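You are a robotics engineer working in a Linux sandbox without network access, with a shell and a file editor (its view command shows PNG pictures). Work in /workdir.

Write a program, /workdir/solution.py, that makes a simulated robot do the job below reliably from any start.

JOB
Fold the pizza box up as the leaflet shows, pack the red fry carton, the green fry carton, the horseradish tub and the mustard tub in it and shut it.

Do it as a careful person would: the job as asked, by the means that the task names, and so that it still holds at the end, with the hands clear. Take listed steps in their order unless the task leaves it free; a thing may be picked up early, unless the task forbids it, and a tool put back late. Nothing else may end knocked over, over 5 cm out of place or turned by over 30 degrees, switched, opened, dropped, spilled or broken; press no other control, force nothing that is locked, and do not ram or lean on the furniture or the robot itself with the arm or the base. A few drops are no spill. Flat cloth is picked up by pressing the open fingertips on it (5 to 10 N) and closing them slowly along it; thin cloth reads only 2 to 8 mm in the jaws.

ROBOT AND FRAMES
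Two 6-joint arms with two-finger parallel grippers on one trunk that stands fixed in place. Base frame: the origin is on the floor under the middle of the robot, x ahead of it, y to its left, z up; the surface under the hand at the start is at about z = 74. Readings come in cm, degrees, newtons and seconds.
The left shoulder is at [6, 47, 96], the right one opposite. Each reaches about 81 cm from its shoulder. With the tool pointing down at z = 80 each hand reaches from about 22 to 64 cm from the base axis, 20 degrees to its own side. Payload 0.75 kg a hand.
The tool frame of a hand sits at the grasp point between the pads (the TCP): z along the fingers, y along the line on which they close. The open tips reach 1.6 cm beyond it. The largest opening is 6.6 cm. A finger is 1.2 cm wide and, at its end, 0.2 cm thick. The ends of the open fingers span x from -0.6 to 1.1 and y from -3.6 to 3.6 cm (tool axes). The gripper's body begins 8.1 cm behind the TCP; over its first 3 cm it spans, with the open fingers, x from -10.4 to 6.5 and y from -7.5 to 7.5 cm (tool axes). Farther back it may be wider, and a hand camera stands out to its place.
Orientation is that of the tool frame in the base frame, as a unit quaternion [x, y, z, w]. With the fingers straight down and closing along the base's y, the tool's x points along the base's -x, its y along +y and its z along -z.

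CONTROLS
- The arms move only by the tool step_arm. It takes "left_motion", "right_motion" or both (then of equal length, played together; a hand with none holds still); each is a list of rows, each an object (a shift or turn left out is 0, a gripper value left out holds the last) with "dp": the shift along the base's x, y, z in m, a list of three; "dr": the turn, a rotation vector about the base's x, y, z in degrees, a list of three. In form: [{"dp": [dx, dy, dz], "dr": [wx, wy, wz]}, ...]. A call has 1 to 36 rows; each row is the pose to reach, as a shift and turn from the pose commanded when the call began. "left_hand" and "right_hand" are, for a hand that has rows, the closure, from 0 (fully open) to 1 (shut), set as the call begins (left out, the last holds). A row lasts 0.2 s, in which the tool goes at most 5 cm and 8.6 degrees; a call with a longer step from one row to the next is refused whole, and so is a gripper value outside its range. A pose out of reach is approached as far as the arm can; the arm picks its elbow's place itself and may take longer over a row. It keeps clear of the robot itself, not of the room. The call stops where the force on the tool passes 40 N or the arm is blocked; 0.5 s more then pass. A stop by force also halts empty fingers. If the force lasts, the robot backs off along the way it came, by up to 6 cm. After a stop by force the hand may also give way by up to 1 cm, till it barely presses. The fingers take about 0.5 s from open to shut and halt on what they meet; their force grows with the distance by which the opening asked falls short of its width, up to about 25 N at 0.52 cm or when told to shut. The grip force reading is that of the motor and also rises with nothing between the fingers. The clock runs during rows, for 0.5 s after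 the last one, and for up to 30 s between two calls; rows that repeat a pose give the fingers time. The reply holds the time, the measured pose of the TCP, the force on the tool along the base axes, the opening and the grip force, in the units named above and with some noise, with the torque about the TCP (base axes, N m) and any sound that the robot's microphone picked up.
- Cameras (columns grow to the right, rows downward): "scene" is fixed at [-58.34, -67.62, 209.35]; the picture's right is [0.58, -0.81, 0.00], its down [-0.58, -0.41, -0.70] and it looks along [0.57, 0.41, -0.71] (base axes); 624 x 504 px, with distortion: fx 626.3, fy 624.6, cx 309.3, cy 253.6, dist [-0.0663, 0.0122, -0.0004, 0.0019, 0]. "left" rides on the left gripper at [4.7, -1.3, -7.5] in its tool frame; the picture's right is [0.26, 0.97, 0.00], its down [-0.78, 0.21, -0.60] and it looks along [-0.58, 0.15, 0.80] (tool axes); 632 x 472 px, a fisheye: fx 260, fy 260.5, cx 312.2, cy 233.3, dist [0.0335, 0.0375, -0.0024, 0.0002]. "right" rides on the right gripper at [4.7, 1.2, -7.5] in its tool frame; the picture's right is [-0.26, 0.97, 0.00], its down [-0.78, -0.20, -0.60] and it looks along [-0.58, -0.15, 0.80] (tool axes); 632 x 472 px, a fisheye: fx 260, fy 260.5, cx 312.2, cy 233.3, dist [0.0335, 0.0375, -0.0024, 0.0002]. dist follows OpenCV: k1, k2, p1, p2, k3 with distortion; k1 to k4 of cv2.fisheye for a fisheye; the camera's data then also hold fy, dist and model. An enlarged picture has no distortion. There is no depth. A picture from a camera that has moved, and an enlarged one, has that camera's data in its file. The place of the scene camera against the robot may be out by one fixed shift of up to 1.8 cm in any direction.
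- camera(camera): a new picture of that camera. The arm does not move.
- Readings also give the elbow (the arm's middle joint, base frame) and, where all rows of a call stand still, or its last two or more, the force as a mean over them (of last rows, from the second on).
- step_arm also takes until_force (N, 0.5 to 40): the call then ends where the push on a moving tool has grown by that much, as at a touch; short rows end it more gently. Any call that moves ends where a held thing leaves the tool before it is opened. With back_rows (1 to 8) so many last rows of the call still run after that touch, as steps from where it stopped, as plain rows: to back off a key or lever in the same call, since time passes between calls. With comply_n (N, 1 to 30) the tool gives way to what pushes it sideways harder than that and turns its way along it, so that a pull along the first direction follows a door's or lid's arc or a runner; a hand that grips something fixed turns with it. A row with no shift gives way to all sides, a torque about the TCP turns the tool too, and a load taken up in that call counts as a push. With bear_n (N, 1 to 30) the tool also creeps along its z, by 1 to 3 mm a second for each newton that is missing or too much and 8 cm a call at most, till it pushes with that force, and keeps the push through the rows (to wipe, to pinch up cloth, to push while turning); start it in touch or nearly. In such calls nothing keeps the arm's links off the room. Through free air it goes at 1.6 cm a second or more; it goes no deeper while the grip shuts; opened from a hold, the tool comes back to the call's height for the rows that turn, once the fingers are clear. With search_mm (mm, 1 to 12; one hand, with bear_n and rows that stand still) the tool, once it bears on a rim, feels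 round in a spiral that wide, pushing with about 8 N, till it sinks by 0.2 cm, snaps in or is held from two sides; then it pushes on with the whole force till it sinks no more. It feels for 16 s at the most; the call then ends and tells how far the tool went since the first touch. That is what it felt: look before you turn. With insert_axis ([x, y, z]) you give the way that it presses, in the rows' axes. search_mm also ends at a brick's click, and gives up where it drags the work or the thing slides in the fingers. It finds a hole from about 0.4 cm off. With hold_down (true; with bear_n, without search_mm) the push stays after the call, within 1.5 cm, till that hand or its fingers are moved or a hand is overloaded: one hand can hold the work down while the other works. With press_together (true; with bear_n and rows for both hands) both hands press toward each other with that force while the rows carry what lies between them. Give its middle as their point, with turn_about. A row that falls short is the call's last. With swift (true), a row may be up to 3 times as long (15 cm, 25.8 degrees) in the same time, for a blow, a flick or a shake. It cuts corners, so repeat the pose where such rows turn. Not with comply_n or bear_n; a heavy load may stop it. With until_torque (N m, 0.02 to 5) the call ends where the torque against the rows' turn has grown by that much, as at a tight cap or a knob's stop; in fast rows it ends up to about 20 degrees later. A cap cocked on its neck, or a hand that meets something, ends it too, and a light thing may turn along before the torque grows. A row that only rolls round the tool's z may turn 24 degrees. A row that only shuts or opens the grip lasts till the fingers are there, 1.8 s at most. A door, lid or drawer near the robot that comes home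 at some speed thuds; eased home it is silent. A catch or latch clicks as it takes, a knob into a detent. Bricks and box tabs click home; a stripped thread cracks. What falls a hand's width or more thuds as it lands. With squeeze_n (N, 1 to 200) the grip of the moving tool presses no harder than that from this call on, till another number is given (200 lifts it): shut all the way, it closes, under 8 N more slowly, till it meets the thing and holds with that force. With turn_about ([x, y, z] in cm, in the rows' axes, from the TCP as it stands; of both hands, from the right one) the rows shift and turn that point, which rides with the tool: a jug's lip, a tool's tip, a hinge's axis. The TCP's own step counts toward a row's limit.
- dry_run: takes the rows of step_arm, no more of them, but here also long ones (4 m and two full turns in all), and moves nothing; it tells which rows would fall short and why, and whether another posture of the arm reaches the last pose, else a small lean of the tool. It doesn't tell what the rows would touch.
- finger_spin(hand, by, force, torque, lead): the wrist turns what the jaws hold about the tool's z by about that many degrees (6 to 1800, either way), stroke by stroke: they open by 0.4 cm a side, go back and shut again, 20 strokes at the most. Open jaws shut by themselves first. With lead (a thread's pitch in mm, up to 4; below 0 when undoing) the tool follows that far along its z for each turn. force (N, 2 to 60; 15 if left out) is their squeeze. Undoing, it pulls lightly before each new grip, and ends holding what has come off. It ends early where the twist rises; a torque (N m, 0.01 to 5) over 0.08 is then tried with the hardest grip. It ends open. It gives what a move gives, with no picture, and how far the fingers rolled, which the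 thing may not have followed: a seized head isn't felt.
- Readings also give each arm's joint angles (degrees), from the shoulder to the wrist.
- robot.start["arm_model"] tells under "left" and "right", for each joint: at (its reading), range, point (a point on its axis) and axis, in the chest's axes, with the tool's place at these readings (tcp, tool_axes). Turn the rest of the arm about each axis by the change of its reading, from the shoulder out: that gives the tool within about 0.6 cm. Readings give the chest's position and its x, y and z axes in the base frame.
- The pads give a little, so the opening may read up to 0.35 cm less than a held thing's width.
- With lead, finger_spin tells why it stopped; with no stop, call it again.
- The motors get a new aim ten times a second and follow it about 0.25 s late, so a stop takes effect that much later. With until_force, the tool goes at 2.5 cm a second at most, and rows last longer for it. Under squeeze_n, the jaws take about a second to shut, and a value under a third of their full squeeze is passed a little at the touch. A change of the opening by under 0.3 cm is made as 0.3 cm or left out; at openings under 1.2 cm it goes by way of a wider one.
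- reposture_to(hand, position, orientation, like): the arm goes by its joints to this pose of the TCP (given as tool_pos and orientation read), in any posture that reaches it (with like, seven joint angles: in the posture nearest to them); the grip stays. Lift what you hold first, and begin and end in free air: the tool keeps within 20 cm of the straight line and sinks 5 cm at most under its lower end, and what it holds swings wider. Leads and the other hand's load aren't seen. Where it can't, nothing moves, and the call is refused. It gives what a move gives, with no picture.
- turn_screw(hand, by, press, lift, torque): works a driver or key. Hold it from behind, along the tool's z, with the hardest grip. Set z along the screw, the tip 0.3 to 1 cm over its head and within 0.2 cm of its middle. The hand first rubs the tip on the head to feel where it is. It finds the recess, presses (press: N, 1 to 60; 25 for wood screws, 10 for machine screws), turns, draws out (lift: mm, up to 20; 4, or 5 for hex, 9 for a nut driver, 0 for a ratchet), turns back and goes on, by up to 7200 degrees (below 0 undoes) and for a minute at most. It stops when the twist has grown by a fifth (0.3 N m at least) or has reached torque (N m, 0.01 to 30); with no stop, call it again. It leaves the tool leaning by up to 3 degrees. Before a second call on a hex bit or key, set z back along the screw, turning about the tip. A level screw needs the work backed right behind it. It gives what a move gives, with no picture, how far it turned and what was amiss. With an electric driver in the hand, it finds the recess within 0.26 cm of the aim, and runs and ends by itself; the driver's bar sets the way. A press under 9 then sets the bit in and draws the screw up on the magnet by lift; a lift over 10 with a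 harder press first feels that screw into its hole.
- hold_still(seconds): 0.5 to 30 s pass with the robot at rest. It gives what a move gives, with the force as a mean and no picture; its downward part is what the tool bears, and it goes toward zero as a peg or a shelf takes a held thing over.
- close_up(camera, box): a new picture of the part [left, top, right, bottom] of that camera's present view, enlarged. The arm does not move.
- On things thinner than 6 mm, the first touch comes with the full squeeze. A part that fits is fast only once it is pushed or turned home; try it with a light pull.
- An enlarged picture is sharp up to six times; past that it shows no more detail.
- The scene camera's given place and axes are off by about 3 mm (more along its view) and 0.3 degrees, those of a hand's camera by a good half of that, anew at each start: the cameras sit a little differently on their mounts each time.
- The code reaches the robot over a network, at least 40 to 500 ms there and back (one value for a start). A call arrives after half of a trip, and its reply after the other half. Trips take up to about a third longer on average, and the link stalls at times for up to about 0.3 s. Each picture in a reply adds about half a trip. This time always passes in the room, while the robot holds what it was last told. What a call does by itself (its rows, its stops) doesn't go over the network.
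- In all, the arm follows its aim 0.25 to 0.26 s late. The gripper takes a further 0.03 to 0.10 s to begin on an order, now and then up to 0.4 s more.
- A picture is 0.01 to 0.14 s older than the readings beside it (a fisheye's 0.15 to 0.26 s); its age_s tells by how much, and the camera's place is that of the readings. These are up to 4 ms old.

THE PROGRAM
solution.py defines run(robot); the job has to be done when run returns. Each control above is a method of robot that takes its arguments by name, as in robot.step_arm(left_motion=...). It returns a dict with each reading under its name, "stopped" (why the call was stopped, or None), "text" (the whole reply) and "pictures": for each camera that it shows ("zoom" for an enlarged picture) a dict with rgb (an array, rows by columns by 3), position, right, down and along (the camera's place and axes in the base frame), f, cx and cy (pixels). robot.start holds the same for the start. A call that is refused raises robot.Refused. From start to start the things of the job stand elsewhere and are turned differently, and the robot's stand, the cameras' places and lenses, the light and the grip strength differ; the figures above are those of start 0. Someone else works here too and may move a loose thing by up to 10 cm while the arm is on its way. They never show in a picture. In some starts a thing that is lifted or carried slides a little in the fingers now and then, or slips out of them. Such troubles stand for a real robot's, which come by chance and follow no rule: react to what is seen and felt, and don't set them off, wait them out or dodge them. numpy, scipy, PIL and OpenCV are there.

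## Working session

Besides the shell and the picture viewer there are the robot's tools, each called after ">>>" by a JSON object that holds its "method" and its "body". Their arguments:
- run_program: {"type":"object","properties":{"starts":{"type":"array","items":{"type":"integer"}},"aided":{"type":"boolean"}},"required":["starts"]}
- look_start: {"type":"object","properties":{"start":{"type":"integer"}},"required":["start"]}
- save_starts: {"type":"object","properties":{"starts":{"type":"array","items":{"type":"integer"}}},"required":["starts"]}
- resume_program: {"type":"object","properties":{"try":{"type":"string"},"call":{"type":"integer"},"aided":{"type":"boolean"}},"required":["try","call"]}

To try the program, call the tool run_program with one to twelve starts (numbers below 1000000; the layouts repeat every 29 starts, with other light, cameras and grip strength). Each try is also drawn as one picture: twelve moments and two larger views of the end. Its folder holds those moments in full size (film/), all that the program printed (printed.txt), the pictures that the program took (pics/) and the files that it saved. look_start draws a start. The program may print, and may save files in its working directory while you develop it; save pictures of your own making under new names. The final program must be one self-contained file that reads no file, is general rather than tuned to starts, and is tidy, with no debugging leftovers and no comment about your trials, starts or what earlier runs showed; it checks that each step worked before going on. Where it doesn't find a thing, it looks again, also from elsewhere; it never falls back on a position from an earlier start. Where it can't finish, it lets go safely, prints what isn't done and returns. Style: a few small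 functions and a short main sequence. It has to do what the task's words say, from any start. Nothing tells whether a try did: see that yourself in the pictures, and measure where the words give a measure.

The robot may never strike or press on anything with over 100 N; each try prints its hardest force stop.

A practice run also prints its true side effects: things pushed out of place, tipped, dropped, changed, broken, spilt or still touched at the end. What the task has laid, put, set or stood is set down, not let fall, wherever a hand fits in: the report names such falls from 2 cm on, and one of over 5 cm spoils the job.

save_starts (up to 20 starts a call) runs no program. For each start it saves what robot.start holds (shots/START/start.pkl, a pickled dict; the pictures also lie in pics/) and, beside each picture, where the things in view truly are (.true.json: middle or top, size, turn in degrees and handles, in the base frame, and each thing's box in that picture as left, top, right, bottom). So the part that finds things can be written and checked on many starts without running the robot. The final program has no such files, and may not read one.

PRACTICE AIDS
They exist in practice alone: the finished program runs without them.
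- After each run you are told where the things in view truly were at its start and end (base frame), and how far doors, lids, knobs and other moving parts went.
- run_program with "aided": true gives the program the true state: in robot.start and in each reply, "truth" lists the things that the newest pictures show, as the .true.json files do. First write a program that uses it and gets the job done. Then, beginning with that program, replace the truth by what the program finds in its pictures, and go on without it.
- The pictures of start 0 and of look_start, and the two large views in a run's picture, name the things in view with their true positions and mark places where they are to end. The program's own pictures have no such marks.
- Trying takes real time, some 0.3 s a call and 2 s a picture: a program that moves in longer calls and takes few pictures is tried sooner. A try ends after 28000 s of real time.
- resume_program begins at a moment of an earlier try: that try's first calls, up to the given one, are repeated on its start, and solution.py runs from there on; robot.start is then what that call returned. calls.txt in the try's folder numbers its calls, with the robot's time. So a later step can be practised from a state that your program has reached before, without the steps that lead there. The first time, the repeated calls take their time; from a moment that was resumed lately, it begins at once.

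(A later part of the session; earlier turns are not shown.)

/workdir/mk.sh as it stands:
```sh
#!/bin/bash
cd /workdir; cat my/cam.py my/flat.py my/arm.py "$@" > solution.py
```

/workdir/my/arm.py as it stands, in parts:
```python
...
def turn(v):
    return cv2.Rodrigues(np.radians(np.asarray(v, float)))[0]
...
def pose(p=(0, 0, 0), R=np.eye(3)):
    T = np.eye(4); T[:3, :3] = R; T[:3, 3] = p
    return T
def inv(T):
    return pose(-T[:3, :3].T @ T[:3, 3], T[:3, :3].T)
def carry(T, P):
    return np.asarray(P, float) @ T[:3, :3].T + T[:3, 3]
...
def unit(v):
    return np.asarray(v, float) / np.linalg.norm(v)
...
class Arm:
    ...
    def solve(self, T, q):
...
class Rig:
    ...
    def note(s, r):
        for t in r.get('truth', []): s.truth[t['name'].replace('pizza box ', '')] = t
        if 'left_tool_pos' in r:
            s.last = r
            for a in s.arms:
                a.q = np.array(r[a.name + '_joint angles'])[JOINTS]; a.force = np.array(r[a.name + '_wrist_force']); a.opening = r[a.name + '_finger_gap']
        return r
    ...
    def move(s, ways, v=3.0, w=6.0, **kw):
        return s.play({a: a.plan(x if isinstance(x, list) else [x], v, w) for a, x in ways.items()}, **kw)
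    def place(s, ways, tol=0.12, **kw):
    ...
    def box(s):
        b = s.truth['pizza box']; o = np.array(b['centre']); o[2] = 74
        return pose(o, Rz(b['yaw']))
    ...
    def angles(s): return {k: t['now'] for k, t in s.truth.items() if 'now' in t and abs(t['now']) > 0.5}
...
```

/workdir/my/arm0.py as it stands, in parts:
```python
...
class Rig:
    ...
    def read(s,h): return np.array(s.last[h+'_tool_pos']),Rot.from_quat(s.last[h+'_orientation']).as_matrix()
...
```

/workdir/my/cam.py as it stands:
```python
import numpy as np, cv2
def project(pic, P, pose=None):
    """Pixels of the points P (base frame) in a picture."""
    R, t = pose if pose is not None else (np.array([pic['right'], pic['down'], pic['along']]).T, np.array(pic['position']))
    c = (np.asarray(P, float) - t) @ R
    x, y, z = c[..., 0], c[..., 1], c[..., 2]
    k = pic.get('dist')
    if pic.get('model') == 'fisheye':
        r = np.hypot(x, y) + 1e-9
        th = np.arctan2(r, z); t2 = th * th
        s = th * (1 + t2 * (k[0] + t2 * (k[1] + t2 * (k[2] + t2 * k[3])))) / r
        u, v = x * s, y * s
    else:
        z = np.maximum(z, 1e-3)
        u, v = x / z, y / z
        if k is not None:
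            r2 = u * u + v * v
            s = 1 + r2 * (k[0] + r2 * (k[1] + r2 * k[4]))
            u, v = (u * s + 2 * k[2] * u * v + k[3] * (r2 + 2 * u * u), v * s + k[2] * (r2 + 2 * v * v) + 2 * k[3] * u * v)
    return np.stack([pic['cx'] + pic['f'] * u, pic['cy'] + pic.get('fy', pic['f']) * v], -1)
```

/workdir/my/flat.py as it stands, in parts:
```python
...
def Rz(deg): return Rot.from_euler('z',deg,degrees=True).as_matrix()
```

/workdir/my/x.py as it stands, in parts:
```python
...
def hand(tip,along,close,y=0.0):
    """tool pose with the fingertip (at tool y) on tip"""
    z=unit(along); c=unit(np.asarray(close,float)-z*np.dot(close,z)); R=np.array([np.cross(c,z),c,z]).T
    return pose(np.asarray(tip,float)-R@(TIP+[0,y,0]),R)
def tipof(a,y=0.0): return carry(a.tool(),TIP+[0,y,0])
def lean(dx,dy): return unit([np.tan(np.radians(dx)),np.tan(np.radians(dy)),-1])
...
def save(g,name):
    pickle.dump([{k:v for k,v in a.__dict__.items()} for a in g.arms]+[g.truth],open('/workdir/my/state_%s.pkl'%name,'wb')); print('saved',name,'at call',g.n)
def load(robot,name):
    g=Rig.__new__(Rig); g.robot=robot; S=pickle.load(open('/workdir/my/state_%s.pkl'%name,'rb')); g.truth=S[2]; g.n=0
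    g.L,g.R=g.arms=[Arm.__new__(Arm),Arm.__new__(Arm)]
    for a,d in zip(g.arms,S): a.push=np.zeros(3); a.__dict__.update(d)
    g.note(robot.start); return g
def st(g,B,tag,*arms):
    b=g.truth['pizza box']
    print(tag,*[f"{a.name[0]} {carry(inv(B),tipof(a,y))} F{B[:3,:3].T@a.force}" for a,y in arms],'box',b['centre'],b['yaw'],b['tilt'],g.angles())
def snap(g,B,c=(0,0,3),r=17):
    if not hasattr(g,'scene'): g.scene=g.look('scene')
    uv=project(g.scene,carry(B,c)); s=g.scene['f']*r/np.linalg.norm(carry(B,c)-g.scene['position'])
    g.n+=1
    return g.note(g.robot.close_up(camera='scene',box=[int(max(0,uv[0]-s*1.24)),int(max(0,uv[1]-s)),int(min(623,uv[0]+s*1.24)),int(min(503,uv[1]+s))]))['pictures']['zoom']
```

```bash
cd /workdir; cat > my/lib.py <<'EOF'
import pickle
exec(open('/workdir/my/cam.py').read()); exec(open('/workdir/my/flat.py').read()); exec(open('/workdir/my/arm.py').read()); exec(open('/workdir/my/x.py').read())
def start(n): return pickle.load(open(f'/workdir/shots/{n}/start.pkl','rb'))
EOF
cat > my/t9.py <<'EOF'
exec(open('/workdir/my/lib.py').read())
import json,glob
s=start(5); L=Arm('left',s); R=Arm('right',s)
print(L.limits.T, L.zero, R.zero)
for n in range(29):
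    T={}
    for f in glob.glob(f'/workdir/shots/{n}/pics/*.true.json'):
        d=json.load(open(f))
        for t in (d if isinstance(d,list) else d.get('things',[])): T[t['name']]=t
    o=[]
    for k in ('pizza box','red fry carton','green fry carton','horseradish tub','mustard tub'):
        t=T.get(k); o.append('%s(%5.1f %5.1f %4d)'%(k[0],t['centre'][0],t['centre'][1],t['yaw']) if t else k[0]+'?')
    print(n,*o,[ (k,t['centre'][:2]) for k,t in T.items() if 'pizza box' not in k[:9] and 'carton' not in k and 'tub' not in k][:3])
EOF
python3 my/t9.py
```

```text
[[-175. -104.    2. -175. -105. -175.]
 [ 175.   70.  178.  175.  126.  175.]] [34.73 12.04 82.09  0.08 87.2  34.45] [60.63 16.6  69.02  0.13 95.67 60.24]
0 p( 44.7  14.6  149) r( 31.7 -28.6  -10) g( 43.9 -28.6 -162) h( 46.6  41.4  -18) m( 33.9  41.5 -146) []
1 p( 48.9  13.9  177) r( 39.0 -29.2   73) g( 58.0 -34.5  -54) h( 42.1  42.7    2) m( 65.9  35.0  125) []
2 p( 43.4  19.7  178) r( 29.6 -24.0  162) g( 55.1 -21.2  137) h( 57.0  51.5 -121) m( 25.1  50.8  114) []
3 p( 37.3  16.7  163) r( 32.6 -28.2  -12) g( 70.9 -26.2  141) h( 69.6  35.2  -70) m( 57.7  44.4 -173) []
4 p( 44.5  11.0 -175) r( 38.6 -38.6  -13) g( 68.2 -24.2   16) h( 58.0  36.6   12) m( 39.2  39.4 -138) []
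5 p( 41.1  10.1 -168) r( 51.9 -34.3  -29) g( 68.0 -22.2  116) h( 34.0  35.9 -116) m( 47.6  41.4  103) []
6 p( 48.3  23.5  151) r( 34.1 -24.7   12) g( 73.5 -21.7   45) h( 29.2  41.6   -1) m( 39.8  50.5   26) []
7 p( 41.7   9.4  177) r( 42.0 -34.7   66) g( 73.6 -26.4 -144) h( 42.8  44.9   29) m( 56.5  46.0   98) []
8 p( 46.5   8.8  -13) r( 40.0 -24.6  -35) g( 67.2 -23.6  106) h( 33.1  39.0   18) m( 45.7  54.1 -145) []
9 p( 42.6   8.4 -165) r( 46.0 -33.6   81) g( 66.2 -31.8 -130) h( 34.1  37.7  -53) m( 56.4  41.0  -22) []
10 p( 39.8   7.1  174) r( 46.9 -33.6  -67) g( 64.3 -25.5 -145) h( 37.9  39.4  161) m( 61.9  28.0  138) []
11 p( 44.0  13.5  177) r( 42.1 -33.1   29) g( 70.3 -29.5  -51) h( 40.6  45.8   60) m( 52.9  41.2   -7) []
12 p( 32.7  16.4 -169) r( 29.1 -25.1 -156) g( 52.4 -21.5   24) h( 44.3  47.4  135) m( 32.2  43.5 -103) []
13 p( 46.8  12.1  171) r( 43.5 -29.1   83) g( 69.4 -28.6 -107) h( 46.9  40.8  -55) m( 64.1  49.0   19) []
14 p( 39.5   9.2  158) r( 39.3 -31.8   99) g( 54.0 -30.0 -122) h( 31.6  38.3 -159) m( 38.8  46.3 -174) []
15 p( 45.3  11.2 -170) r( 51.6 -33.0 -152) g( 69.9 -30.8  176) h( 59.7  31.9   66) m( 72.6  38.5  -65) []
16 p( 47.6  21.5 -170) r( 38.8 -31.7  160) g( 63.5 -25.6  -92) h( 43.5  48.3  -44) m( 60.5  47.0 -104) []
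17 p( 47.1   7.2  179) r( 38.3 -42.6  -58) g( 52.7 -42.8 -122) h( 56.7  33.4  105) m( 71.0  19.5    4) []
18 p( 49.1  20.7  165) r( 44.9 -29.5   64) g( 59.1 -28.3  139) h( 47.8  50.2 -128) m( 35.4  41.0 -158) []
19 p( 48.8  16.5  164) r( 48.6 -32.0  -95) g( 64.4 -31.5   50) h( 40.2  39.2  136) m( 65.9  42.2  142) []
20 p( 44.0  14.4  145) r( 40.8 -30.6   -1) g( 73.3 -28.2 -147) h( 61.4  45.5  -95) m( 42.6  40.3 -175) []
21 p( 47.3  10.6 -172) r( 45.9 -32.2  116) g( 74.9 -34.6  176) h( 33.5  36.8  165) m( 62.8  39.1 -115) [('breaded fry', [42.3, 56.7])]
22 p( 50.5  -3.0    6) r( 39.4 -33.1 -135) g( 59.8 -27.6   72) h( 29.2  39.3   91) m( 65.6  38.3    5) []
23 p( 46.6  18.5 -173) r( 34.1 -27.1   51) g( 47.9 -28.5   21) h( 33.5  40.8  -23) m( 42.3  50.4   77) []
24 p( 39.2   9.2  168) r( 39.9 -34.8  -78) g( 66.6 -32.6  164) h( 51.6  45.3   72) m( 32.6  43.8  -73) []
25 p( 49.3  20.1  177) r( 36.4 -27.7  134) g( 59.5 -25.7 -178) h( 37.5  51.4   24) m( 55.2  47.5  -26) []
26 p( 50.2  28.3  168) r( 40.7 -23.5  -37) g( 60.0 -25.6 -115) h( 32.7  37.6 -126) m( 34.3  54.8  -59) []
27 p( 41.7  13.2  170) r( 44.4 -33.1   76) g( 64.0 -29.4  -85) h( 48.7  40.4  138) m( 58.0  46.3  -71) []
28 p( 47.3  15.4 -177) r( 34.5 -25.9 -176) g( 63.9 -30.1 -131) h( 45.5  42.0  -28) m( 73.0  40.5  -66) []
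```

```bash
cd /workdir; cat runs/022_start5/calls.txt | tail -8 | cut -c1-150; cat > my/e8.py <<'EOF'
def run(robot):
    g=load(robot,'w5'); L,R=g.arms; B=g.box()
    def f(a,z=0.28,gapw=6.6,x=-8.7):
        return B@hand((x,-4,z),turn((0,a,0))@[0,0,-1],(-1,0,0),-gapw/2)
    def s(tag):
        Bi=inv(g.box())
        print(tag,carry(Bi,tipof(L,-L.opening/2)),'Fz',L.force[2],'gap',L.opening,g.last['left_grasp_force'],g.truth['pizza box']['centre'],g.truth['pizza box']['tilt'],g.angles())
    dn=np.array([0,0,-10.])
    for gp in (4.5,3.5,2.5,1.5):
        g.move({L:(f(0,gapw=gp),dn)},grip={L:1-gp/6.6},squeeze_n=15,rest=3); s(gp)
    def p(a,r=2.0): 
        d=turn((0,a,0))@[0,0,-1]
        return B@hand(np.array([-9.15,-4,0.14])-d*r,d,(-1,0,0))
    for wait in (0,4,8,16):
        g.move({L:p(0)},grip={L:0.6},v=1,w=5,rest=2); s('set')
        g.move({L:p(0)},grip={L:1.0},squeeze_n=12,rest=5); s('pinched')
        g.move({L:[p(a) for a in range(5,50,5)]},v=2,w=5); s('over')
        if wait: g.note(robot.hold_still(seconds=wait)); g.n+=1
        g.move({L:[p(a) for a in range(40,-1,-5)]},v=2,w=5); s('back')
        g.move({L:p(0,6.5)},grip={L:0.0},v=1,rest=2); s('free')
    snap(g,B,(-10,-3,3),10)
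EOF
./mk.sh my/x.py my/e8.py
```

```text
25 75.4 s step_arm
26 78.6 s step_arm
27 87.2 s hold_still
28 88.2 s step_arm
29 91.2 s step_arm
30 91.3 s camera
31 91.5 s close_up
32 91.6 s camera
```

>>> {"method": "resume_program", "body": {"try": "runs/022_start5", "call": 29, "aided": true}}

```text
start 5: the program ran to its end; ended at 179 s after 29 calls; force stops 0; side effects: none; picture: runs/023_start5/film.png
truly, at the start (base frame, cm): pizza box middle [41.1, 10.1, 74.1], turned -168.0 degrees; red fry carton middle [51.9, -34.3, 75.2], turned -29.0 degrees; pizza box inside top [41.2, 9.9, 74.3], turned -168.0 degrees; green fry carton middle [68.0, -22.2, 75.2], turned 116.0 degrees; horseradish tub middle [34.0, 35.9, 75.3], turned -116.0 degrees; mustard tub middle [47.6, 41.4, 75.3], turned 103.0 degrees; pizza box front wall middle [38.6, 22.1, 74.1], turned to -0.0 degrees (shut 90.0, open 0.0); pizza box wall top middle [38.0, 25.1, 74.1], turned to -0.0 degrees (shut 90.0, open 0.0); pizza box inner wall middle [37.4, 27.9, 74.1], turned to -0.0 degrees (shut 90.0, open 0.0); pizza box left front ear middle [50.2, 24.5, 74.1], turned to -0.0 degrees (shut 90.0, open 0.0); pizza box right front ear middle [27.1, 19.6, 74.1], turned to -0.0 degrees (shut 90.0, open 0.0); pizza box right back ear middle [32.1, -4.3, 74.1], turned to 0.0 degrees (shut 90.0, open 0.0); pizza box left side middle [52.7, 12.5, 74.1], turned to 0.0 degrees (shut 90.0, open 0.0); pizza box right lid wing middle [35.6, -16.1, 74.1], turned to 0.0 degrees (shut 90.0, open 0.0); pizza box right side middle [29.6, 7.6, 74.1], turned to 0.0 degrees (shut 90.0, open 0.0); pizza box back wall middle [43.7, -2.0, 74.1], turned to -0.0 degrees (shut 90.0, open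 0.0)
truly, at the end (base frame, cm): pizza box middle [40.5, 10.6, 74.2], turned -168.0 degrees; red fry carton middle [51.9, -34.3, 75.2], turned -29.0 degrees; pizza box inside top [40.5, 10.5, 74.3], turned -168.0 degrees; green fry carton middle [68.0, -22.2, 75.2], turned 116.0 degrees; horseradish tub middle [34.0, 35.9, 75.3], turned -116.0 degrees; mustard tub middle [47.6, 41.4, 75.3], turned 103.0 degrees; pizza box left side middle [51.5, 13.0, 75.8], turned to 38.4 degrees (shut 90.0, open 0.0); pizza box left front ear middle [48.8, 25.0, 75.8], turned to 0.0 degrees (shut 90.0, open 0.0); pizza box front wall middle [37.8, 22.7, 74.1], turned to 0.0 degrees (shut 90.0, open 0.0); pizza box right lid wing middle [35.2, -15.6, 74.2], turned to 0.1 degrees (shut 90.0, open 0.0); pizza box left back ear middle [54.1, 1.1, 75.8], turned to 0.0 degrees (shut 90.0, open 0.0); pizza box wall top middle [37.2, 25.6, 74.1], turned to 0.0 degrees (shut 90.0, open 0.0); pizza box lid middle [45.6, -12.9, 74.1], turned to 0.0 degrees (shut 90.0, open 0.0); pizza box right back ear middle [31.6, -3.9, 74.2], turned to 0.2 degrees (shut 90.0, open 0.0); pizza box back wall middle [43.1, -1.4, 74.2], turned to -0.0 degrees (shut 90.0, open 0.0); pizza box inner wall middle [36.6, 28.5, 74.2], turned to 0.0 degrees (shut 90.0, open 0.0)
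truly, parts that move: pizza box front wall turns from 90 (shut) to 0 (open) degrees: -0 at the start, -0 to 0.2 on the way, 0 at the end; pizza box wall top turns from 90 (shut) to 0 (open) degrees: -0 at the start, -0 to -0 on the way, 0 at the end; pizza box inner wall turns from 90 (shut) to 0 (open) degrees: -0 at the start, -0 to -0 on the way, 0 at the end; pizza box left front ear turns from 90 (shut) to 0 (open) degrees: -0 at the start, -0 to -0 on the way, 0 at the end; pizza box right front ear turns from 90 (shut) to 0 (open) degrees: -0 at the start, -0 to -0 on the way, -0 at the end; pizza box right back ear turns from 90 (shut) to 0 (open) degrees: 0 at the start, 0 to 0.2 on the way, 0.2 at the end; pizza box left side turns from 90 (shut) to 0 (open) degrees: 0 at the start, 0 to 94.2 on the way, 38.4 at the end; pizza box right lid wing turns from 90 (shut) to 0 (open) degrees: 0 at the start, 0 to 0.1 on the way, 0.1 at the end
4.5 [-8.8  -3.8   0.24] Fz 7.0 gap 4.42 0.1 [41.1, 10.3, 74.1] 0 {'left side': 46.6}
3.5 [-8.75 -3.78  0.29] Fz 7.2 gap 3.5 0.0 [41.2, 10.3, 74.1] 0 {'left side': 49.0}
2.5 [-8.95 -3.9   0.31] Fz 6.4 gap 2.51 1.1 [41.1, 10.3, 74.1] 0 {'left side': 59.2}
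STOP stopped in row 4 (left hand): the held thing left the tool; the commanded pose is now the measured one
1.5 [-8.88 -3.87  0.28] Fz 1.3 gap 1.39 2.5 [41.1, 10.3, 74.1] 0 {'left side': 72.4}
set [-10.09  -3.48   2.68] Fz -3.9 gap 2.6 0.1 [39.2, 9.5, 74.1] 0 {'left side': 47.1}
pinched [-11.2   -3.38   3.05] Fz -1.6 gap 1.18 10.7 [38.8, 9.3, 74.1] 0 {'left side': 51.5}
over [-8.63 -3.19  3.77] Fz 14.1 gap 1.2 13.5 [39.9, 9.3, 74.1] 0 {'left side': 94.2}
back [-10.54  -3.17   3.71] Fz 3.9 gap 0.71 10.6 [39.7, 9.9, 74.1] 0 {'left side': 66.3}
free [-7.5  -3.58  7.15] Fz -4.6 gap 6.59 0.0 [39.7, 9.9, 74.1] 0 {'left side': 49.8}
set [-9.93 -3.48  3.4 ] Fz 3.1 gap 2.72 0.2 [39.4, 9.8, 74.1] 0 {'left side': 49.3}
pinched [-11.76  -3.56   3.33] Fz 4.8 gap 0.95 12.3 [38.6, 9.4, 74.1] 0 {'left side': 48.6}
STOP stopped in row 11 (left hand): the held thing left the tool; the commanded pose is now the measured one
over [-11.31  -3.12   2.98] Fz -0.9 gap 0.0 2.3 [37.8, 8.9, 74.1] 0 {'left side': 42.6}
back [-12.58  -3.18   3.29] Fz 1.5 gap 0.0 3.2 [38.1, 9.0, 74.1] 0 {'left side': 38.2}
free [-8.04 -3.4   7.15] Fz -3.6 gap 6.59 0.1 [39.1, 9.6, 74.1] 0 {'left side': 38.4}
set [-10.69  -3.35   3.23] Fz 3.3 gap 2.62 0.3 [38.7, 9.4, 74.1] 0 {'left side': 37.8}
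pinched [-13.48  -3.11   3.25] Fz 3.7 gap 0.0 19.0 [37.5, 8.9, 74.1] 0 {'left side': 33.6}
over [-11.93  -2.73   2.73] Fz 3.8 gap 0.0 19.2 [37.2, 8.8, 74.1] 0 {'left side': 37.8}
back [-12.8   -3.05   3.29] Fz 1.7 gap 0.0 18.5 [37.9, 9.1, 74.2] 0 {'left side': 37.2}
free [-7.17 -3.13  7.07] Fz -4.6 gap 6.59 0.1 [39.7, 10.2, 74.1] 0 {'left side': 38.4}
set [-9.28 -2.92  3.18] Fz 3.6 gap 2.66 0.1 [39.7, 10.2, 74.1] 0 {'left side': 38.4}
pinched [-10.67  -3.06   3.15] Fz 2.6 gap 0.0 0.1 [39.7, 10.2, 74.1] 0 {'left side': 38.4}
over [-8.93 -2.83  2.86] Fz 2.7 gap 0.0 0.1 [39.7, 10.2, 74.1] 0 {'left side': 38.4}
back [-10.7   -3.18   3.25] Fz 1.6 gap 0.0 0.0 [39.7, 10.2, 74.1] 0 {'left side': 38.4}
free [-6.27 -3.32  7.06] Fz -5.4 gap 6.59 0.0 [40.5, 10.6, 74.2] 0 {'left side': 38.4}
```

```bash
cd /workdir; cat > my/e8.py <<'EOF'
def run(robot):
    g=load(robot,'w5'); L,R=g.arms; B=g.box()
    def f(a,z=0.28,gapw=6.6,x=2.2):
        return B@hand((x-9.15,-4,z),turn((0,a,0))@[0,0,-1],(-1,0,0),-gapw/2)
    def s(tag):
        Bi=inv(g.box())
        print(tag,carry(Bi,tipof(L,-L.opening/2)),'Fz',L.force[2],'gap',L.opening,g.last['left_grasp_force'],g.truth['pizza box']['centre'],g.angles())
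    dn=np.array([0,0,-14.])
    g.move({L:[f(0,1.5,x=0.5),f(0,1.5),f(0,0.6),(f(0),dn)]},v=1); s('anchor')
    def go(a0,a1,g0,g1):
        g.move({L:[(f(a,gapw=w),dn) for a,w in zip(np.linspace(a0,a1,4)[1:],np.linspace(g0,g1,4)[1:])]},grip={L:1-g1/6.6},v=2,w=5,squeeze_n=200); s((a1,g1))
    for wait in (0,4,12):
        go(0,20,6.6,5); go(20,45,5,3.5); go(45,45,3.5,2.5); go(45,45,2.5,1.7)
        if wait: g.note(robot.hold_still(seconds=wait)); g.n+=1
        go(45,30,1.7,4); go(30,0,4,6.6)
    snap(g,B,(-10,-3,3),10)
EOF
./mk.sh my/x.py my/e8.py
```

```text
(no output)
```

>>> {"method": "resume_program", "body": {"try": "runs/022_start5", "call": 29, "aided": true}}

```text
start 5: the program ran to its end; ended at 141 s after 23 calls; force stops 1, the hardest at 40 N; side effects: fry box is still touched; picture: runs/024_start5/film.png
truly, at the start (base frame, cm): pizza box middle [41.1, 10.1, 74.1], turned -168.0 degrees; red fry carton middle [51.9, -34.3, 75.2], turned -29.0 degrees; pizza box inside top [41.2, 9.9, 74.3], turned -168.0 degrees; green fry carton middle [68.0, -22.2, 75.2], turned 116.0 degrees; horseradish tub middle [34.0, 35.9, 75.3], turned -116.0 degrees; mustard tub middle [47.6, 41.4, 75.3], turned 103.0 degrees; pizza box front wall middle [38.6, 22.1, 74.1], turned to -0.0 degrees (shut 90.0, open 0.0); pizza box wall top middle [38.0, 25.1, 74.1], turned to -0.0 degrees (shut 90.0, open 0.0); pizza box inner wall middle [37.4, 27.9, 74.1], turned to -0.0 degrees (shut 90.0, open 0.0); pizza box left front ear middle [50.2, 24.5, 74.1], turned to -0.0 degrees (shut 90.0, open 0.0); pizza box right front ear middle [27.1, 19.6, 74.1], turned to -0.0 degrees (shut 90.0, open 0.0); pizza box right back ear middle [32.1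, -4.3, 74.1], turned to 0.0 degrees (shut 90.0, open 0.0); pizza box left side middle [52.7, 12.5, 74.1], turned to 0.0 degrees (shut 90.0, open 0.0); pizza box right lid wing middle [35.6, -16.1, 74.1], turned to 0.0 degrees (shut 90.0, open 0.0); pizza box right side middle [29.6, 7.6, 74.1], turned to 0.0 degrees (shut 90.0, open 0.0); pizza box back wall middle [43.7, -2.0, 74.1], turned to -0.0 degrees (shut 90.0, open 0.0)
truly, at the end (base frame, cm): pizza box middle [39.3, 9.8, 74.1], turned -163.0 degrees; red fry carton middle [51.9, -34.3, 75.2], turned -29.0 degrees; pizza box inside top [39.3, 9.6, 74.3], turned -163.0 degrees; green fry carton middle [68.0, -22.2, 75.2], turned 116.0 degrees; horseradish tub middle [34.0, 35.9, 75.3], turned -116.0 degrees; mustard tub middle [47.6, 41.4, 75.3], turned 103.0 degrees; pizza box left side middle [49.1, 12.8, 76.6], turned to 64.5 degrees (shut 90.0, open 0.0); pizza box left front ear middle [45.6, 24.5, 76.5], turned to 0.0 degrees (shut 90.0, open 0.0); pizza box front wall middle [35.7, 21.6, 74.2], turned to 0.1 degrees (shut 90.0, open 0.0); pizza box left back ear middle [52.7, 1.0, 76.5], turned to 0.0 degrees (shut 90.0, open 0.0); pizza box right lid wing middle [36.1, -16.8, 74.2], turned to 0.0 degrees (shut 90.0, open 0.0); pizza box wall top middle [34.8, 24.4, 74.2], turned to -0.1 degrees (shut 90.0, open 0.0); pizza box right back ear middle [31.6, -5.4, 74.2], turned to 0.3 degrees (shut 90.0, open 0.0); pizza box inner wall middle [34.0, 27.2, 74.2], turned to -0.0 degrees (shut 90.0, open 0.0); pizza box back wall middle [42.9, -2.0, 74.2], turned to 0.0 degrees (shut 90.0, open 0.0); pizza box lid middle [46.3, -13.3, 74.2], turned to -0.0 degrees (shut 90.0, open 0.0)
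truly, parts that move: pizza box front wall turns from 90 (shut) to 0 (open) degrees: -0 at the start, -0 to 0.6 on the way, 0.1 at the end; pizza box wall top turns from 90 (shut) to 0 (open) degrees: -0 at the start, -0.1 to -0 on the way, -0.1 at the end; pizza box inner wall turns from 90 (shut) to 0 (open) degrees: -0 at the start, -0 to -0 on the way, -0 at the end; pizza box left front ear turns from 90 (shut) to 0 (open) degrees: -0 at the start, -0 to -0 on the way, 0 at the end; pizza box right front ear turns from 90 (shut) to 0 (open) degrees: -0 at the start, -0 to -0 on the way, -0 at the end; pizza box right back ear turns from 90 (shut) to 0 (open) degrees: 0 at the start, 0 to 0.4 on the way, 0.3 at the end; pizza box left side turns from 90 (shut) to 0 (open) degrees: 0 at the start, 0 to 117.9 on the way, 64.5 at the end; pizza box right lid wing turns from 90 (shut) to 0 (open) degrees: 0 at the start, 0 to 0 on the way, 0 at the end
anchor [-6.91 -3.72  0.19] Fz 20.9 gap 6.59 0.0 [40.7, 10.3, 74.1] {'left side': 46.7}
(20, 5) [-6.98 -3.63  0.38] Fz 11.6 gap 4.91 0.1 [40.9, 10.3, 74.1] {'left side': 72.1}
(45, 3.5) [-8.   -3.63  0.43] Fz 19.5 gap 3.3 0.1 [40.3, 10.1, 74.1] {'left side': 98.7}
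(45, 2.5) [-8.21 -3.65  0.44] Fz 19.7 gap 2.28 0.0 [40.2, 10.1, 74.1] {'left side': 109.6}
(45, 1.7) [-8.28 -3.74  0.42] Fz 20.3 gap 1.47 0.1 [40.2, 10.1, 74.1] {'left side': 117.9}
(30, 4) [-8.25 -3.84  0.44] Fz 10.7 gap 3.86 0.0 [40.0, 10.0, 74.1] {'left side': 76.2}
(0, 6.6) [-8.36 -3.93  0.24] Fz 18.5 gap 6.57 0.2 [39.7, 9.9, 74.1] {'front wall': 0.6, 'left side': 60.9}
(20, 5) [-8.34 -3.86  0.37] Fz 11.5 gap 4.8 0.1 [40.0, 9.9, 74.1] {'left side': 60.8}
(45, 3.5) [-8.72 -3.84  0.47] Fz 22.4 gap 3.29 0.0 [39.8, 9.8, 74.1] {'left side': 90.2}
(45, 2.5) [-8.68 -3.89  0.44] Fz 20.8 gap 2.23 0.1 [39.8, 9.8, 74.1] {'left side': 104.9}
(45, 1.7) [-8.65 -3.86  0.42] Fz 21.7 gap 1.4 0.1 [39.8, 9.8, 74.1] {'left side': 114.7}
(30, 4) [-8.84 -3.77  0.41] Fz 10.8 gap 3.85 0.0 [39.6, 9.8, 74.1] {'left side': 70.8}
(0, 6.6) [-8.78 -3.85  0.29] Fz 18.3 gap 6.59 0.1 [39.4, 9.7, 74.1] {'left side': 64.5}
STOP stopped in row 2 (left hand): the force on the tool passed its limit at 40 N (the readings are from after the stop); the commanded pose is now the measured one
(20, 5) [-8.87 -3.87  0.36] Fz 1.1 gap 5.59 0.1 [39.6, 9.7, 74.1] {'left side': 64.3}
(45, 3.5) [-8.3  -3.54  0.48] Fz 13.4 gap 3.35 0.1 [39.8, 10.0, 74.1] {'left side': 94.7}
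(45, 2.5) [-8.35 -3.67  0.44] Fz 12.0 gap 2.32 0.0 [39.8, 10.0, 74.1] {'left side': 106.5}
(45, 1.7) [-8.37 -3.73  0.44] Fz 12.7 gap 1.64 0.0 [39.8, 10.0, 74.1] {'left side': 113.9}
(30, 4) [-8.55 -3.63  0.45] Fz 5.3 gap 3.96 0.1 [39.5, 9.9, 74.1] {'left side': 72.5}
(0, 6.6) [-8.54 -3.73  0.25] Fz 11.0 gap 6.59 0.5 [39.3, 9.8, 74.1] {'left side': 64.5}
```

```bash
cd /workdir; cat > my/f.py <<'EOF'
def hinge(B,o,u):
    u=unit(u); return B@pose((*o,0.14),np.array([u,np.cross([0,0,1],u),[0,0,1]]).T)
def arcp(r,a,y=0): return np.array([r*np.cos(np.radians(a)),y,r*np.sin(np.radians(a))])
def nearest(arm,T):
    """T or its half turn about z, whichever is better for the wrist"""
    best=None
    for k in (0,180):
        U=T@pose(R=Rz(k)); q,miss=arm.solve(U,arm.goal)
        c=abs(q[5]-arm.goal[5])+miss*1000
        if best is None or c<best[0]: best=(c,k)
    return best[1]
def show(g,tag,H,a,y):
    print(tag,carry(inv(H),tipof(a,y)),'F',H[:3,:3].T@a.force,'gap',a.opening,g.last[a.name+'_grasp_force'],g.truth['pizza box']['centre'],g.truth['pizza box']['yaw'],g.angles())
DN=np.array([0,0,-1.])
def lift_wall(g,a,H,r,sgn,tilt=8,side=0,top=155):
    d=turn((side,0,0))@turn((0,tilt,0))@[0,0,-1]
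    f=lambda p,w: H@hand(p,d,(sgn,0,0),sgn*w/2)
    s=lambda t: show(g,t,H,a,sgn*a.opening/2)
    foot=np.array([r+0.5,0,-0.14]); IN=-H[:3,0]
    g.place({a:[f(foot+[0,0,7],6.6),f(foot+[0,0,2],6.6)]},grip={a:0.})
    for k,end in enumerate((14,50)):
        g.move({a:[f(foot+[0,0,.4],6.6),(f(foot,6.6),DN*2)]},v=1); s('foot')
        g.move({a:(f(foot,6.6),DN*2)},grip={a:0.55},squeeze_n=2.5,rest=5); s('sq')
        for b in ((5,10,14) if k==0 else (10,20,30,40,50)):
            g.move({a:f(arcp(r,b)-[0,0,0.14 if k==0 else 0.4],5.6)},v=0.5); s(b)
        if k==0: g.move({a:f(foot+[0,0,1],6.6)},grip={a:0.},rest=1); s('set')
    g.move({a:[f(arcp(4.2,b),3.0) for b in range(70,top+1,17)]},v=1.2,rest=14); s('top')
    g.move({a:[f(arcp(4.4,b),3.0) for b in range(top,70,-17)]+[f((1.5,0,8),3)]},v=1.5); s('free')
EOF
cat > my/e9.py <<'EOF'
def run(robot):
    g=load(robot,'c5'); L,R=g.arms; B=g.box()
    hold=lambda z: B@hand((0,7,z),lean(-10,-25),(1,0,0))
    g.place({R:hold(3)},grip={R:1.0})
    g.move({R:[hold(0.9),(hold(0.5),DN*10)]},v=1); st(g,B,'hold',(R,0))
    B=g.box()
    lift_wall(g,L,hinge(B,(-9.15,-6.5),(-1,0,0)),5.32,1,side=-8)
    save(g,'a5')
    snap(g,B)
    lift_wall(g,L,hinge(B,(9.15,-6.5),(1,0,0)),5.32,-1)
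    save(g,'b5')
    snap(g,B)
EOF
./mk.sh my/x.py my/f.py my/e9.py
```

```text
(no output)
```

>>> {"method": "resume_program", "body": {"try": "runs/011_start5", "call": 10, "aided": true}}

```text
start 5: the program ran to its end; ended at 98 s after 43 calls; force stops 0; side effects: fry box is still touched; picture: runs/025_start5/film.png
truly, at the start (base frame, cm): pizza box middle [41.1, 10.1, 74.1], turned -168.0 degrees; red fry carton middle [51.9, -34.3, 75.2], turned -29.0 degrees; pizza box inside top [41.2, 9.9, 74.3], turned -168.0 degrees; green fry carton middle [68.0, -22.2, 75.2], turned 116.0 degrees; horseradish tub middle [34.0, 35.9, 75.3], turned -116.0 degrees; mustard tub middle [47.6, 41.4, 75.3], turned 103.0 degrees; pizza box front wall middle [38.6, 22.1, 74.1], turned to -0.0 degrees (shut 90.0, open 0.0); pizza box wall top middle [38.0, 25.1, 74.1], turned to -0.0 degrees (shut 90.0, open 0.0); pizza box inner wall middle [37.4, 27.9, 74.1], turned to -0.0 degrees (shut 90.0, open 0.0); pizza box left front ear middle [50.2, 24.5, 74.1], turned to -0.0 degrees (shut 90.0, open 0.0); pizza box right front ear middle [27.1, 19.6, 74.1], turned to -0.0 degrees (shut 90.0, open 0.0); pizza box right back ear middle [32.1, -4.3, 74.1], turned to 0.0 degrees (shut 90.0, open 0.0); pizza box left side middle [52.7, 12.5, 74.1], turned to 0.0 degrees (shut 90.0, open 0.0); pizza box right lid wing middle [35.6, -16.1, 74.1], turned to 0.0 degrees (shut 90.0, open 0.0); pizza box right side middle [29.6, 7.6, 74.1], turned to 0.0 degrees (shut 90.0, open 0.0); pizza box back wall middle [43.7, -2.0, 74.1], turned to -0.0 degrees (shut 90.0, open 0.0)
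truly, at the end (base frame, cm): pizza box middle [41.8, 10.1, 74.1], turned -170.0 degrees; red fry carton middle [51.9, -34.3, 75.2], turned -29.0 degrees; pizza box inside top [41.9, 9.9, 74.3], turned -170.0 degrees; green fry carton middle [68.0, -22.2, 75.2], turned 116.0 degrees; horseradish tub middle [34.0, 35.9, 75.3], turned -116.0 degrees; mustard tub middle [47.6, 41.4, 75.3], turned 103.0 degrees; pizza box back wall middle [43.9, -2.1, 74.2], turned to 0.1 degrees (shut 90.0, open 0.0); pizza box right front ear middle [28.1, 20.2, 74.2], turned to 0.0 degrees (shut 90.0, open 0.0); pizza box right side middle [30.2, 8.1, 74.2], turned to 0.4 degrees (shut 90.0, open 0.0); pizza box right back ear middle [32.2, -4.0, 74.2], turned to 0.4 degrees (shut 90.0, open 0.0); pizza box left back ear middle [55.5, 0.0, 74.2], turned to 0.8 degrees (shut 90.0, open 0.0); pizza box left side middle [53.5, 12.1, 74.2], turned to 0.1 degrees (shut 90.0, open 0.0); pizza box front wall middle [39.8, 22.3, 74.2], turned to 0.3 degrees (shut 90.0, open 0.0); pizza box lid middle [45.9, -13.7, 74.2], turned to -0.2 degrees (shut 90.0, open 0.0); pizza box wall top middle [39.3, 25.2, 74.2], turned to -0.1 degrees (shut 90.0, open 0.0); pizza box inner wall middle [38.8, 28.1, 74.2], turned to -0.1 degrees (shut 90.0, open 0.0)
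truly, parts that move: pizza box front wall turns from 90 (shut) to 0 (open) degrees: -0 at the start, -0 to 0.3 on the way, 0.3 at the end; pizza box wall top turns from 90 (shut) to 0 (open) degrees: -0 at the start, -0.1 to -0 on the way, -0.1 at the end; pizza box inner wall turns from 90 (shut) to 0 (open) degrees: -0 at the start, -0.1 to -0 on the way, -0.1 at the end; pizza box left front ear turns from 90 (shut) to 0 (open) degrees: -0 at the start, -0 to -0 on the way, -0 at the end; pizza box right front ear turns from 90 (shut) to 0 (open) degrees: -0 at the start, -0 to -0 on the way, 0 at the end; pizza box right back ear turns from 90 (shut) to 0 (open) degrees: 0 at the start, 0 to 0.4 on the way, 0.4 at the end; pizza box left side turns from 90 (shut) to 0 (open) degrees: 0 at the start, 0 to 0.1 on the way, 0.1 at the end; pizza box right lid wing turns from 90 (shut) to 0 (open) degrees: 0 at the start, 0 to 0 on the way, 0 at the end
2] F [-7.36  6.27  0.7 ] gap 6.59 0.1 [41.2, 10.1, 74.1] -168.0 {}
foot [ 5.83 -0.32  0.3 ] F [-6.4   4.53  2.7 ] gap 6.59 0.2 [41.2, 10.1, 74.1] -168.0 {}
sq [ 4.14 -0.19  0.45] F [-2.74  2.52  2.5 ] gap 2.91 0.1 [41.2, 10.1, 74.1] -168.0 {}
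10 [ 3.71 -0.03  0.7 ] F [10.18 -8.4  -5.7 ] gap 2.91 0.1 [41.2, 10.1, 74.1] -168.0 {}
20 [ 3.48 -0.01  1.53] F [11.49 -8.47 -5.3 ] gap 2.91 0.0 [41.2, 10.1, 74.1] -168.0 {}
30 [3.11 0.04 2.32] F [11.34 -8.24 -5.2 ] gap 2.91 0.1 [41.2, 10.1, 74.1] -168.0 {}
40 [2.52 0.07 3.05] F [10.68 -7.48 -4.2 ] gap 2.91 0.0 [41.2, 10.1, 74.1] -168.0 {}
50 [ 1.93 -0.1   3.72] F [11.4  -7.94 -3.8 ] gap 2.91 0.1 [41.2, 10.1, 74.1] -168.0 {}
top [-3.99  0.    1.98] F [ 2.19 -2.2   0.7 ] gap 2.91 0.2 [41.2, 10.1, 74.1] -168.0 {}
free [1.24 0.15 7.91] F [-0.04 -0.2  -5.7 ] gap 2.91 0.1 [41.2, 10.1, 74.1] -168.0 {}
saved a5 at call 22
foot [ 5.94 -0.07 -0.14] F [ 0.39 -0.59  2.3 ] gap 6.59 0.0 [41.2, 10.1, 74.1] -168.0 {}
sq [ 4.99 -0.28 -0.22] F [ 3.52 -1.26  4.  ] gap 3.86 2.8 [41.4, 10.1, 74.1] -169.0 {}
5 [ 4.72 -0.49  0.16] F [ 0.94  6.34 -7.2 ] gap 3.3 2.1 [41.6, 10.1, 74.1] -170.0 {'right side': 3.8}
10 [ 4.6  -0.5   0.44] F [ 2.11  2.72 -8.  ] gap 3.04 1.4 [41.7, 10.1, 74.2] -170.0 {'right side': 6.0}
14 [ 4.47 -0.52  0.79] F [ 3.24 -1.61 -8.8 ] gap 2.94 1.7 [41.8, 10.1, 74.3] -170.0 {'right side': 7.3, 'back wall': 0.9, 'left back ear': 0.8}
set [ 5.94 -0.04  0.77] F [-2.04  3.4   0.9 ] gap 6.59 0.1 [41.8, 10.1, 74.1] -170.0 {'left back ear': 0.8}
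foot [ 5.97 -0.07 -0.24] F [-0.51  0.01  3.4 ] gap 6.59 0.1 [41.8, 10.1, 74.1] -170.0 {'left back ear': 0.8}
sq [ 4.54 -0.22 -0.18] F [0.05 2.14 2.6 ] gap 3.35 2.5 [41.8, 10.1, 74.1] -170.0 {'left back ear': 0.8}
10 [ 4.47 -0.34  0.31] F [ 1.28  2.18 -6.9 ] gap 3.0 1.1 [41.8, 10.1, 74.1] -170.0 {'right side': 3.4, 'left back ear': 0.8}
20 [ 3.82 -0.07  1.36] F [ 1.4  -1.12 -4.8 ] gap 2.94 0.1 [41.8, 10.1, 74.1] -170.0 {'left back ear': 0.8}
30 [3.15 0.04 2.35] F [ 1.69 -1.18 -5.8 ] gap 2.94 0.0 [41.8, 10.1, 74.1] -170.0 {'left back ear': 0.8}
40 [ 2.77 -0.06  3.08] F [ 0.94 -0.4  -5.5 ] gap 2.94 0.0 [41.8, 10.1, 74.1] -170.0 {'left back ear': 0.8}
50 [ 2.08 -0.08  3.71] F [ 1.7  -0.67 -5.1 ] gap 2.94 0.0 [41.8, 10.1, 74.1] -170.0 {'left back ear': 0.8}
top [-3.31  0.48  1.99] F [ 7.65 -6.84  3.5 ] gap 2.94 0.1 [41.8, 10.1, 74.1] -170.0 {'left back ear': 0.8}
free [ 1.53 -0.17  7.87] F [-1.99  2.67 -4.5 ] gap 2.94 0.1 [41.8, 10.1, 74.1] -170.0 {'left back ear': 0.8}
saved b5 at call 42
```

```bash
cd /workdir; head -12 runs/025_start5/printed.txt | cut -c1-200
```

```text
hold r [0.27 7.07 0.58] F[ 7.33  4.68 15.9 ] box [41.1, 10.1, 74.1] -168.0 0 {}
foot [ 6.13 -0.13  0.41] F [-1.86  1.83  3.3 ] gap 6.59 0.1 [41.1, 10.1, 74.1] -168.0 {}
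sq [4.18 0.02 0.26] F [-9.17  8.8   2.7 ] gap 3.02 0.0 [41.1, 10.1, 74.1] -168.0 {}
5 [4.01 0.07 0.59] F [10.31 -6.79 -4.2 ] gap 3.02 0.1 [41.1, 10.1, 74.1] -168.0 {}
10 [3.79 0.22 0.83] F [11.42 -9.28 -4.3 ] gap 3.02 0.0 [41.1, 10.1, 74.1] -168.0 {}
14 [3.68 0.02 1.29] F [10.98 -8.47 -4.9 ] gap 3.02 0.0 [41.1, 10.1, 74.1] -168.0 {}
set [ 5.69 -0.18  1.32] F [-7.36  6.27  0.7 ] gap 6.59 0.1 [41.2, 10.1, 74.1] -168.0 {}
foot [ 5.83 -0.32  0.3 ] F [-6.4   4.53  2.7 ] gap 6.59 0.2 [41.2, 10.1, 74.1] -168.0 {}
sq [ 4.14 -0.19  0.45] F [-2.74  2.52  2.5 ] gap 2.91 0.1 [41.2, 10.1, 74.1] -168.0 {}
10 [ 3.71 -0.03  0.7 ] F [10.18 -8.4  -5.7 ] gap 2.91 0.1 [41.2, 10.1, 74.1] -168.0 {}
20 [ 3.48 -0.01  1.53] F [11.49 -8.47 -5.3 ] gap 2.91 0.0 [41.2, 10.1, 74.1] -168.0 {}
30 [3.11 0.04 2.32] F [11.34 -8.24 -5.2 ] gap 2.91 0.1 [41.2, 10.1, 74.1] -168.0 {}
```

```bash
cd /workdir; cat > my/f.py <<'EOF'
def hinge(B,o,u):
    u=unit(u); return B@pose((*o,0.14),np.array([u,np.cross([0,0,1],u),[0,0,1]]).T)
def arcp(r,a,y=0): return np.array([r*np.cos(np.radians(a)),y,r*np.sin(np.radians(a))])
def show(g,tag,H,a,y=0):
    b=g.truth['pizza box']
    print(tag,carry(inv(H),tipof(a,y)),'Fz',a.force[2],'gap',a.opening,g.last[a.name+'_grasp_force'],b['centre'],b['yaw'],{k:v for k,v in g.angles().items() if abs(v)>1.5})
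DN=np.array([0,0,-1.])
def pry(g,a,H,r,sgn,tops=(14,40),S=7.5,P=15):
    x=r+0.45-6.6
    f=lambda t,w,z=0.14: H@hand((x,0,z),turn((0,-t,0))@[0,0,-1],(sgn,0,0),-sgn*w/2)
    s=lambda t: show(g,t,H,a,sgn*a.opening/2)
    g.place({a:[f(-2.7,6.6,7),f(-2.7,6.6,2)]},grip={a:0.})
    g.move({a:[f(-2.7,6.6,0.5),(f(-2.7,6.6),DN*P)]},v=1); s('down')
    for k,top in enumerate(tops):
        g.move({a:(f(-2.7,6.2),DN*P)},grip={a:1-4.6/6.6},squeeze_n=S,rest=6); s('sq')
        w=a.opening
        g.move({a:[(f(t,w),DN*P) for t in np.linspace(-2.7,top,int(top/4)+2)[1:]]},v=2,w=5,rest=8); s(top)
        if k<len(tops)-1: g.move({a:[(f(top,6.6),DN*P)]*2+[(f(t,6.6),DN*P) for t in np.linspace(top,-2.7,int(top/4)+2)[1:]]},grip={a:0.},v=2,w=5); s('back')
    g.move({a:[f(top,6.6),f(top,6.6),f(top,6.6,1),f(top/2,6.6,4),f(0,6.6,8)]},grip={a:0.},v=2); s('up')
def anchor(g,a,at,d,close=(1,0,0),P=12):
    B=g.box(); hold=lambda z: B@hand((*at,z),d,close)
    g.place({a:[hold(8),hold(2.5)]},grip={a:1.0})
    g.move({a:[hold(0.9),(hold(0.5),DN*P)]},v=1); st(g,B,'hold',(a,0))
def sweep(g,a,H,r,sgn,a0,top=154):
    f=lambda p: H@hand(p,(0,0,-1),(sgn,0,0),sgn*3.3)
    s=lambda t: show(g,t,H,a,sgn*3.3)
    e=arcp(r,a0); d=np.array([0.1,0,e[2]-0.6])
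    g.place({a:[f(e+[0.8,0,6]),f(e+[0.8,0,0]-d)]},grip={a:0.}); s('start')
    for b in (a0,a0+10,a0+20,a0+30,70):
        g.move({a:f(arcp(r,b)-d)},v=1); s(b)
    g.move({a:[f(arcp(4.2,b)+turn((0,-b,0))@[0,0,-0.14]) for b in np.linspace(90,top,5)]},v=1.2,rest=14); s('top')
    g.move({a:[f(arcp(4.4,b)) for b in np.linspace(top,75,5)]+[f((1.5,0,8))]},v=1.5); s('free')
EOF
cat > my/e9.py <<'EOF'
def run(robot):
    g=load(robot,'c5'); L,R=g.arms
    W=lambda sx: hinge(g.box(),(sx*9.15,-6),(sx,0,0))
    pry(g,L,W(-1),5.32,1)
    pry(g,L,W(1),5.32,-1)
    anchor(g,R,(0,6),lean(-10,-25))
    save(g,'a5')
    sweep(g,L,W(1),5.32,-1,g.angles()['right side'])
    sweep(g,L,W(-1),5.32,1,g.angles()['left side'])
    save(g,'b5')
    snap(g,g.box())
EOF
./mk.sh my/x.py my/f.py my/e9.py
```

```text
(no output)
```

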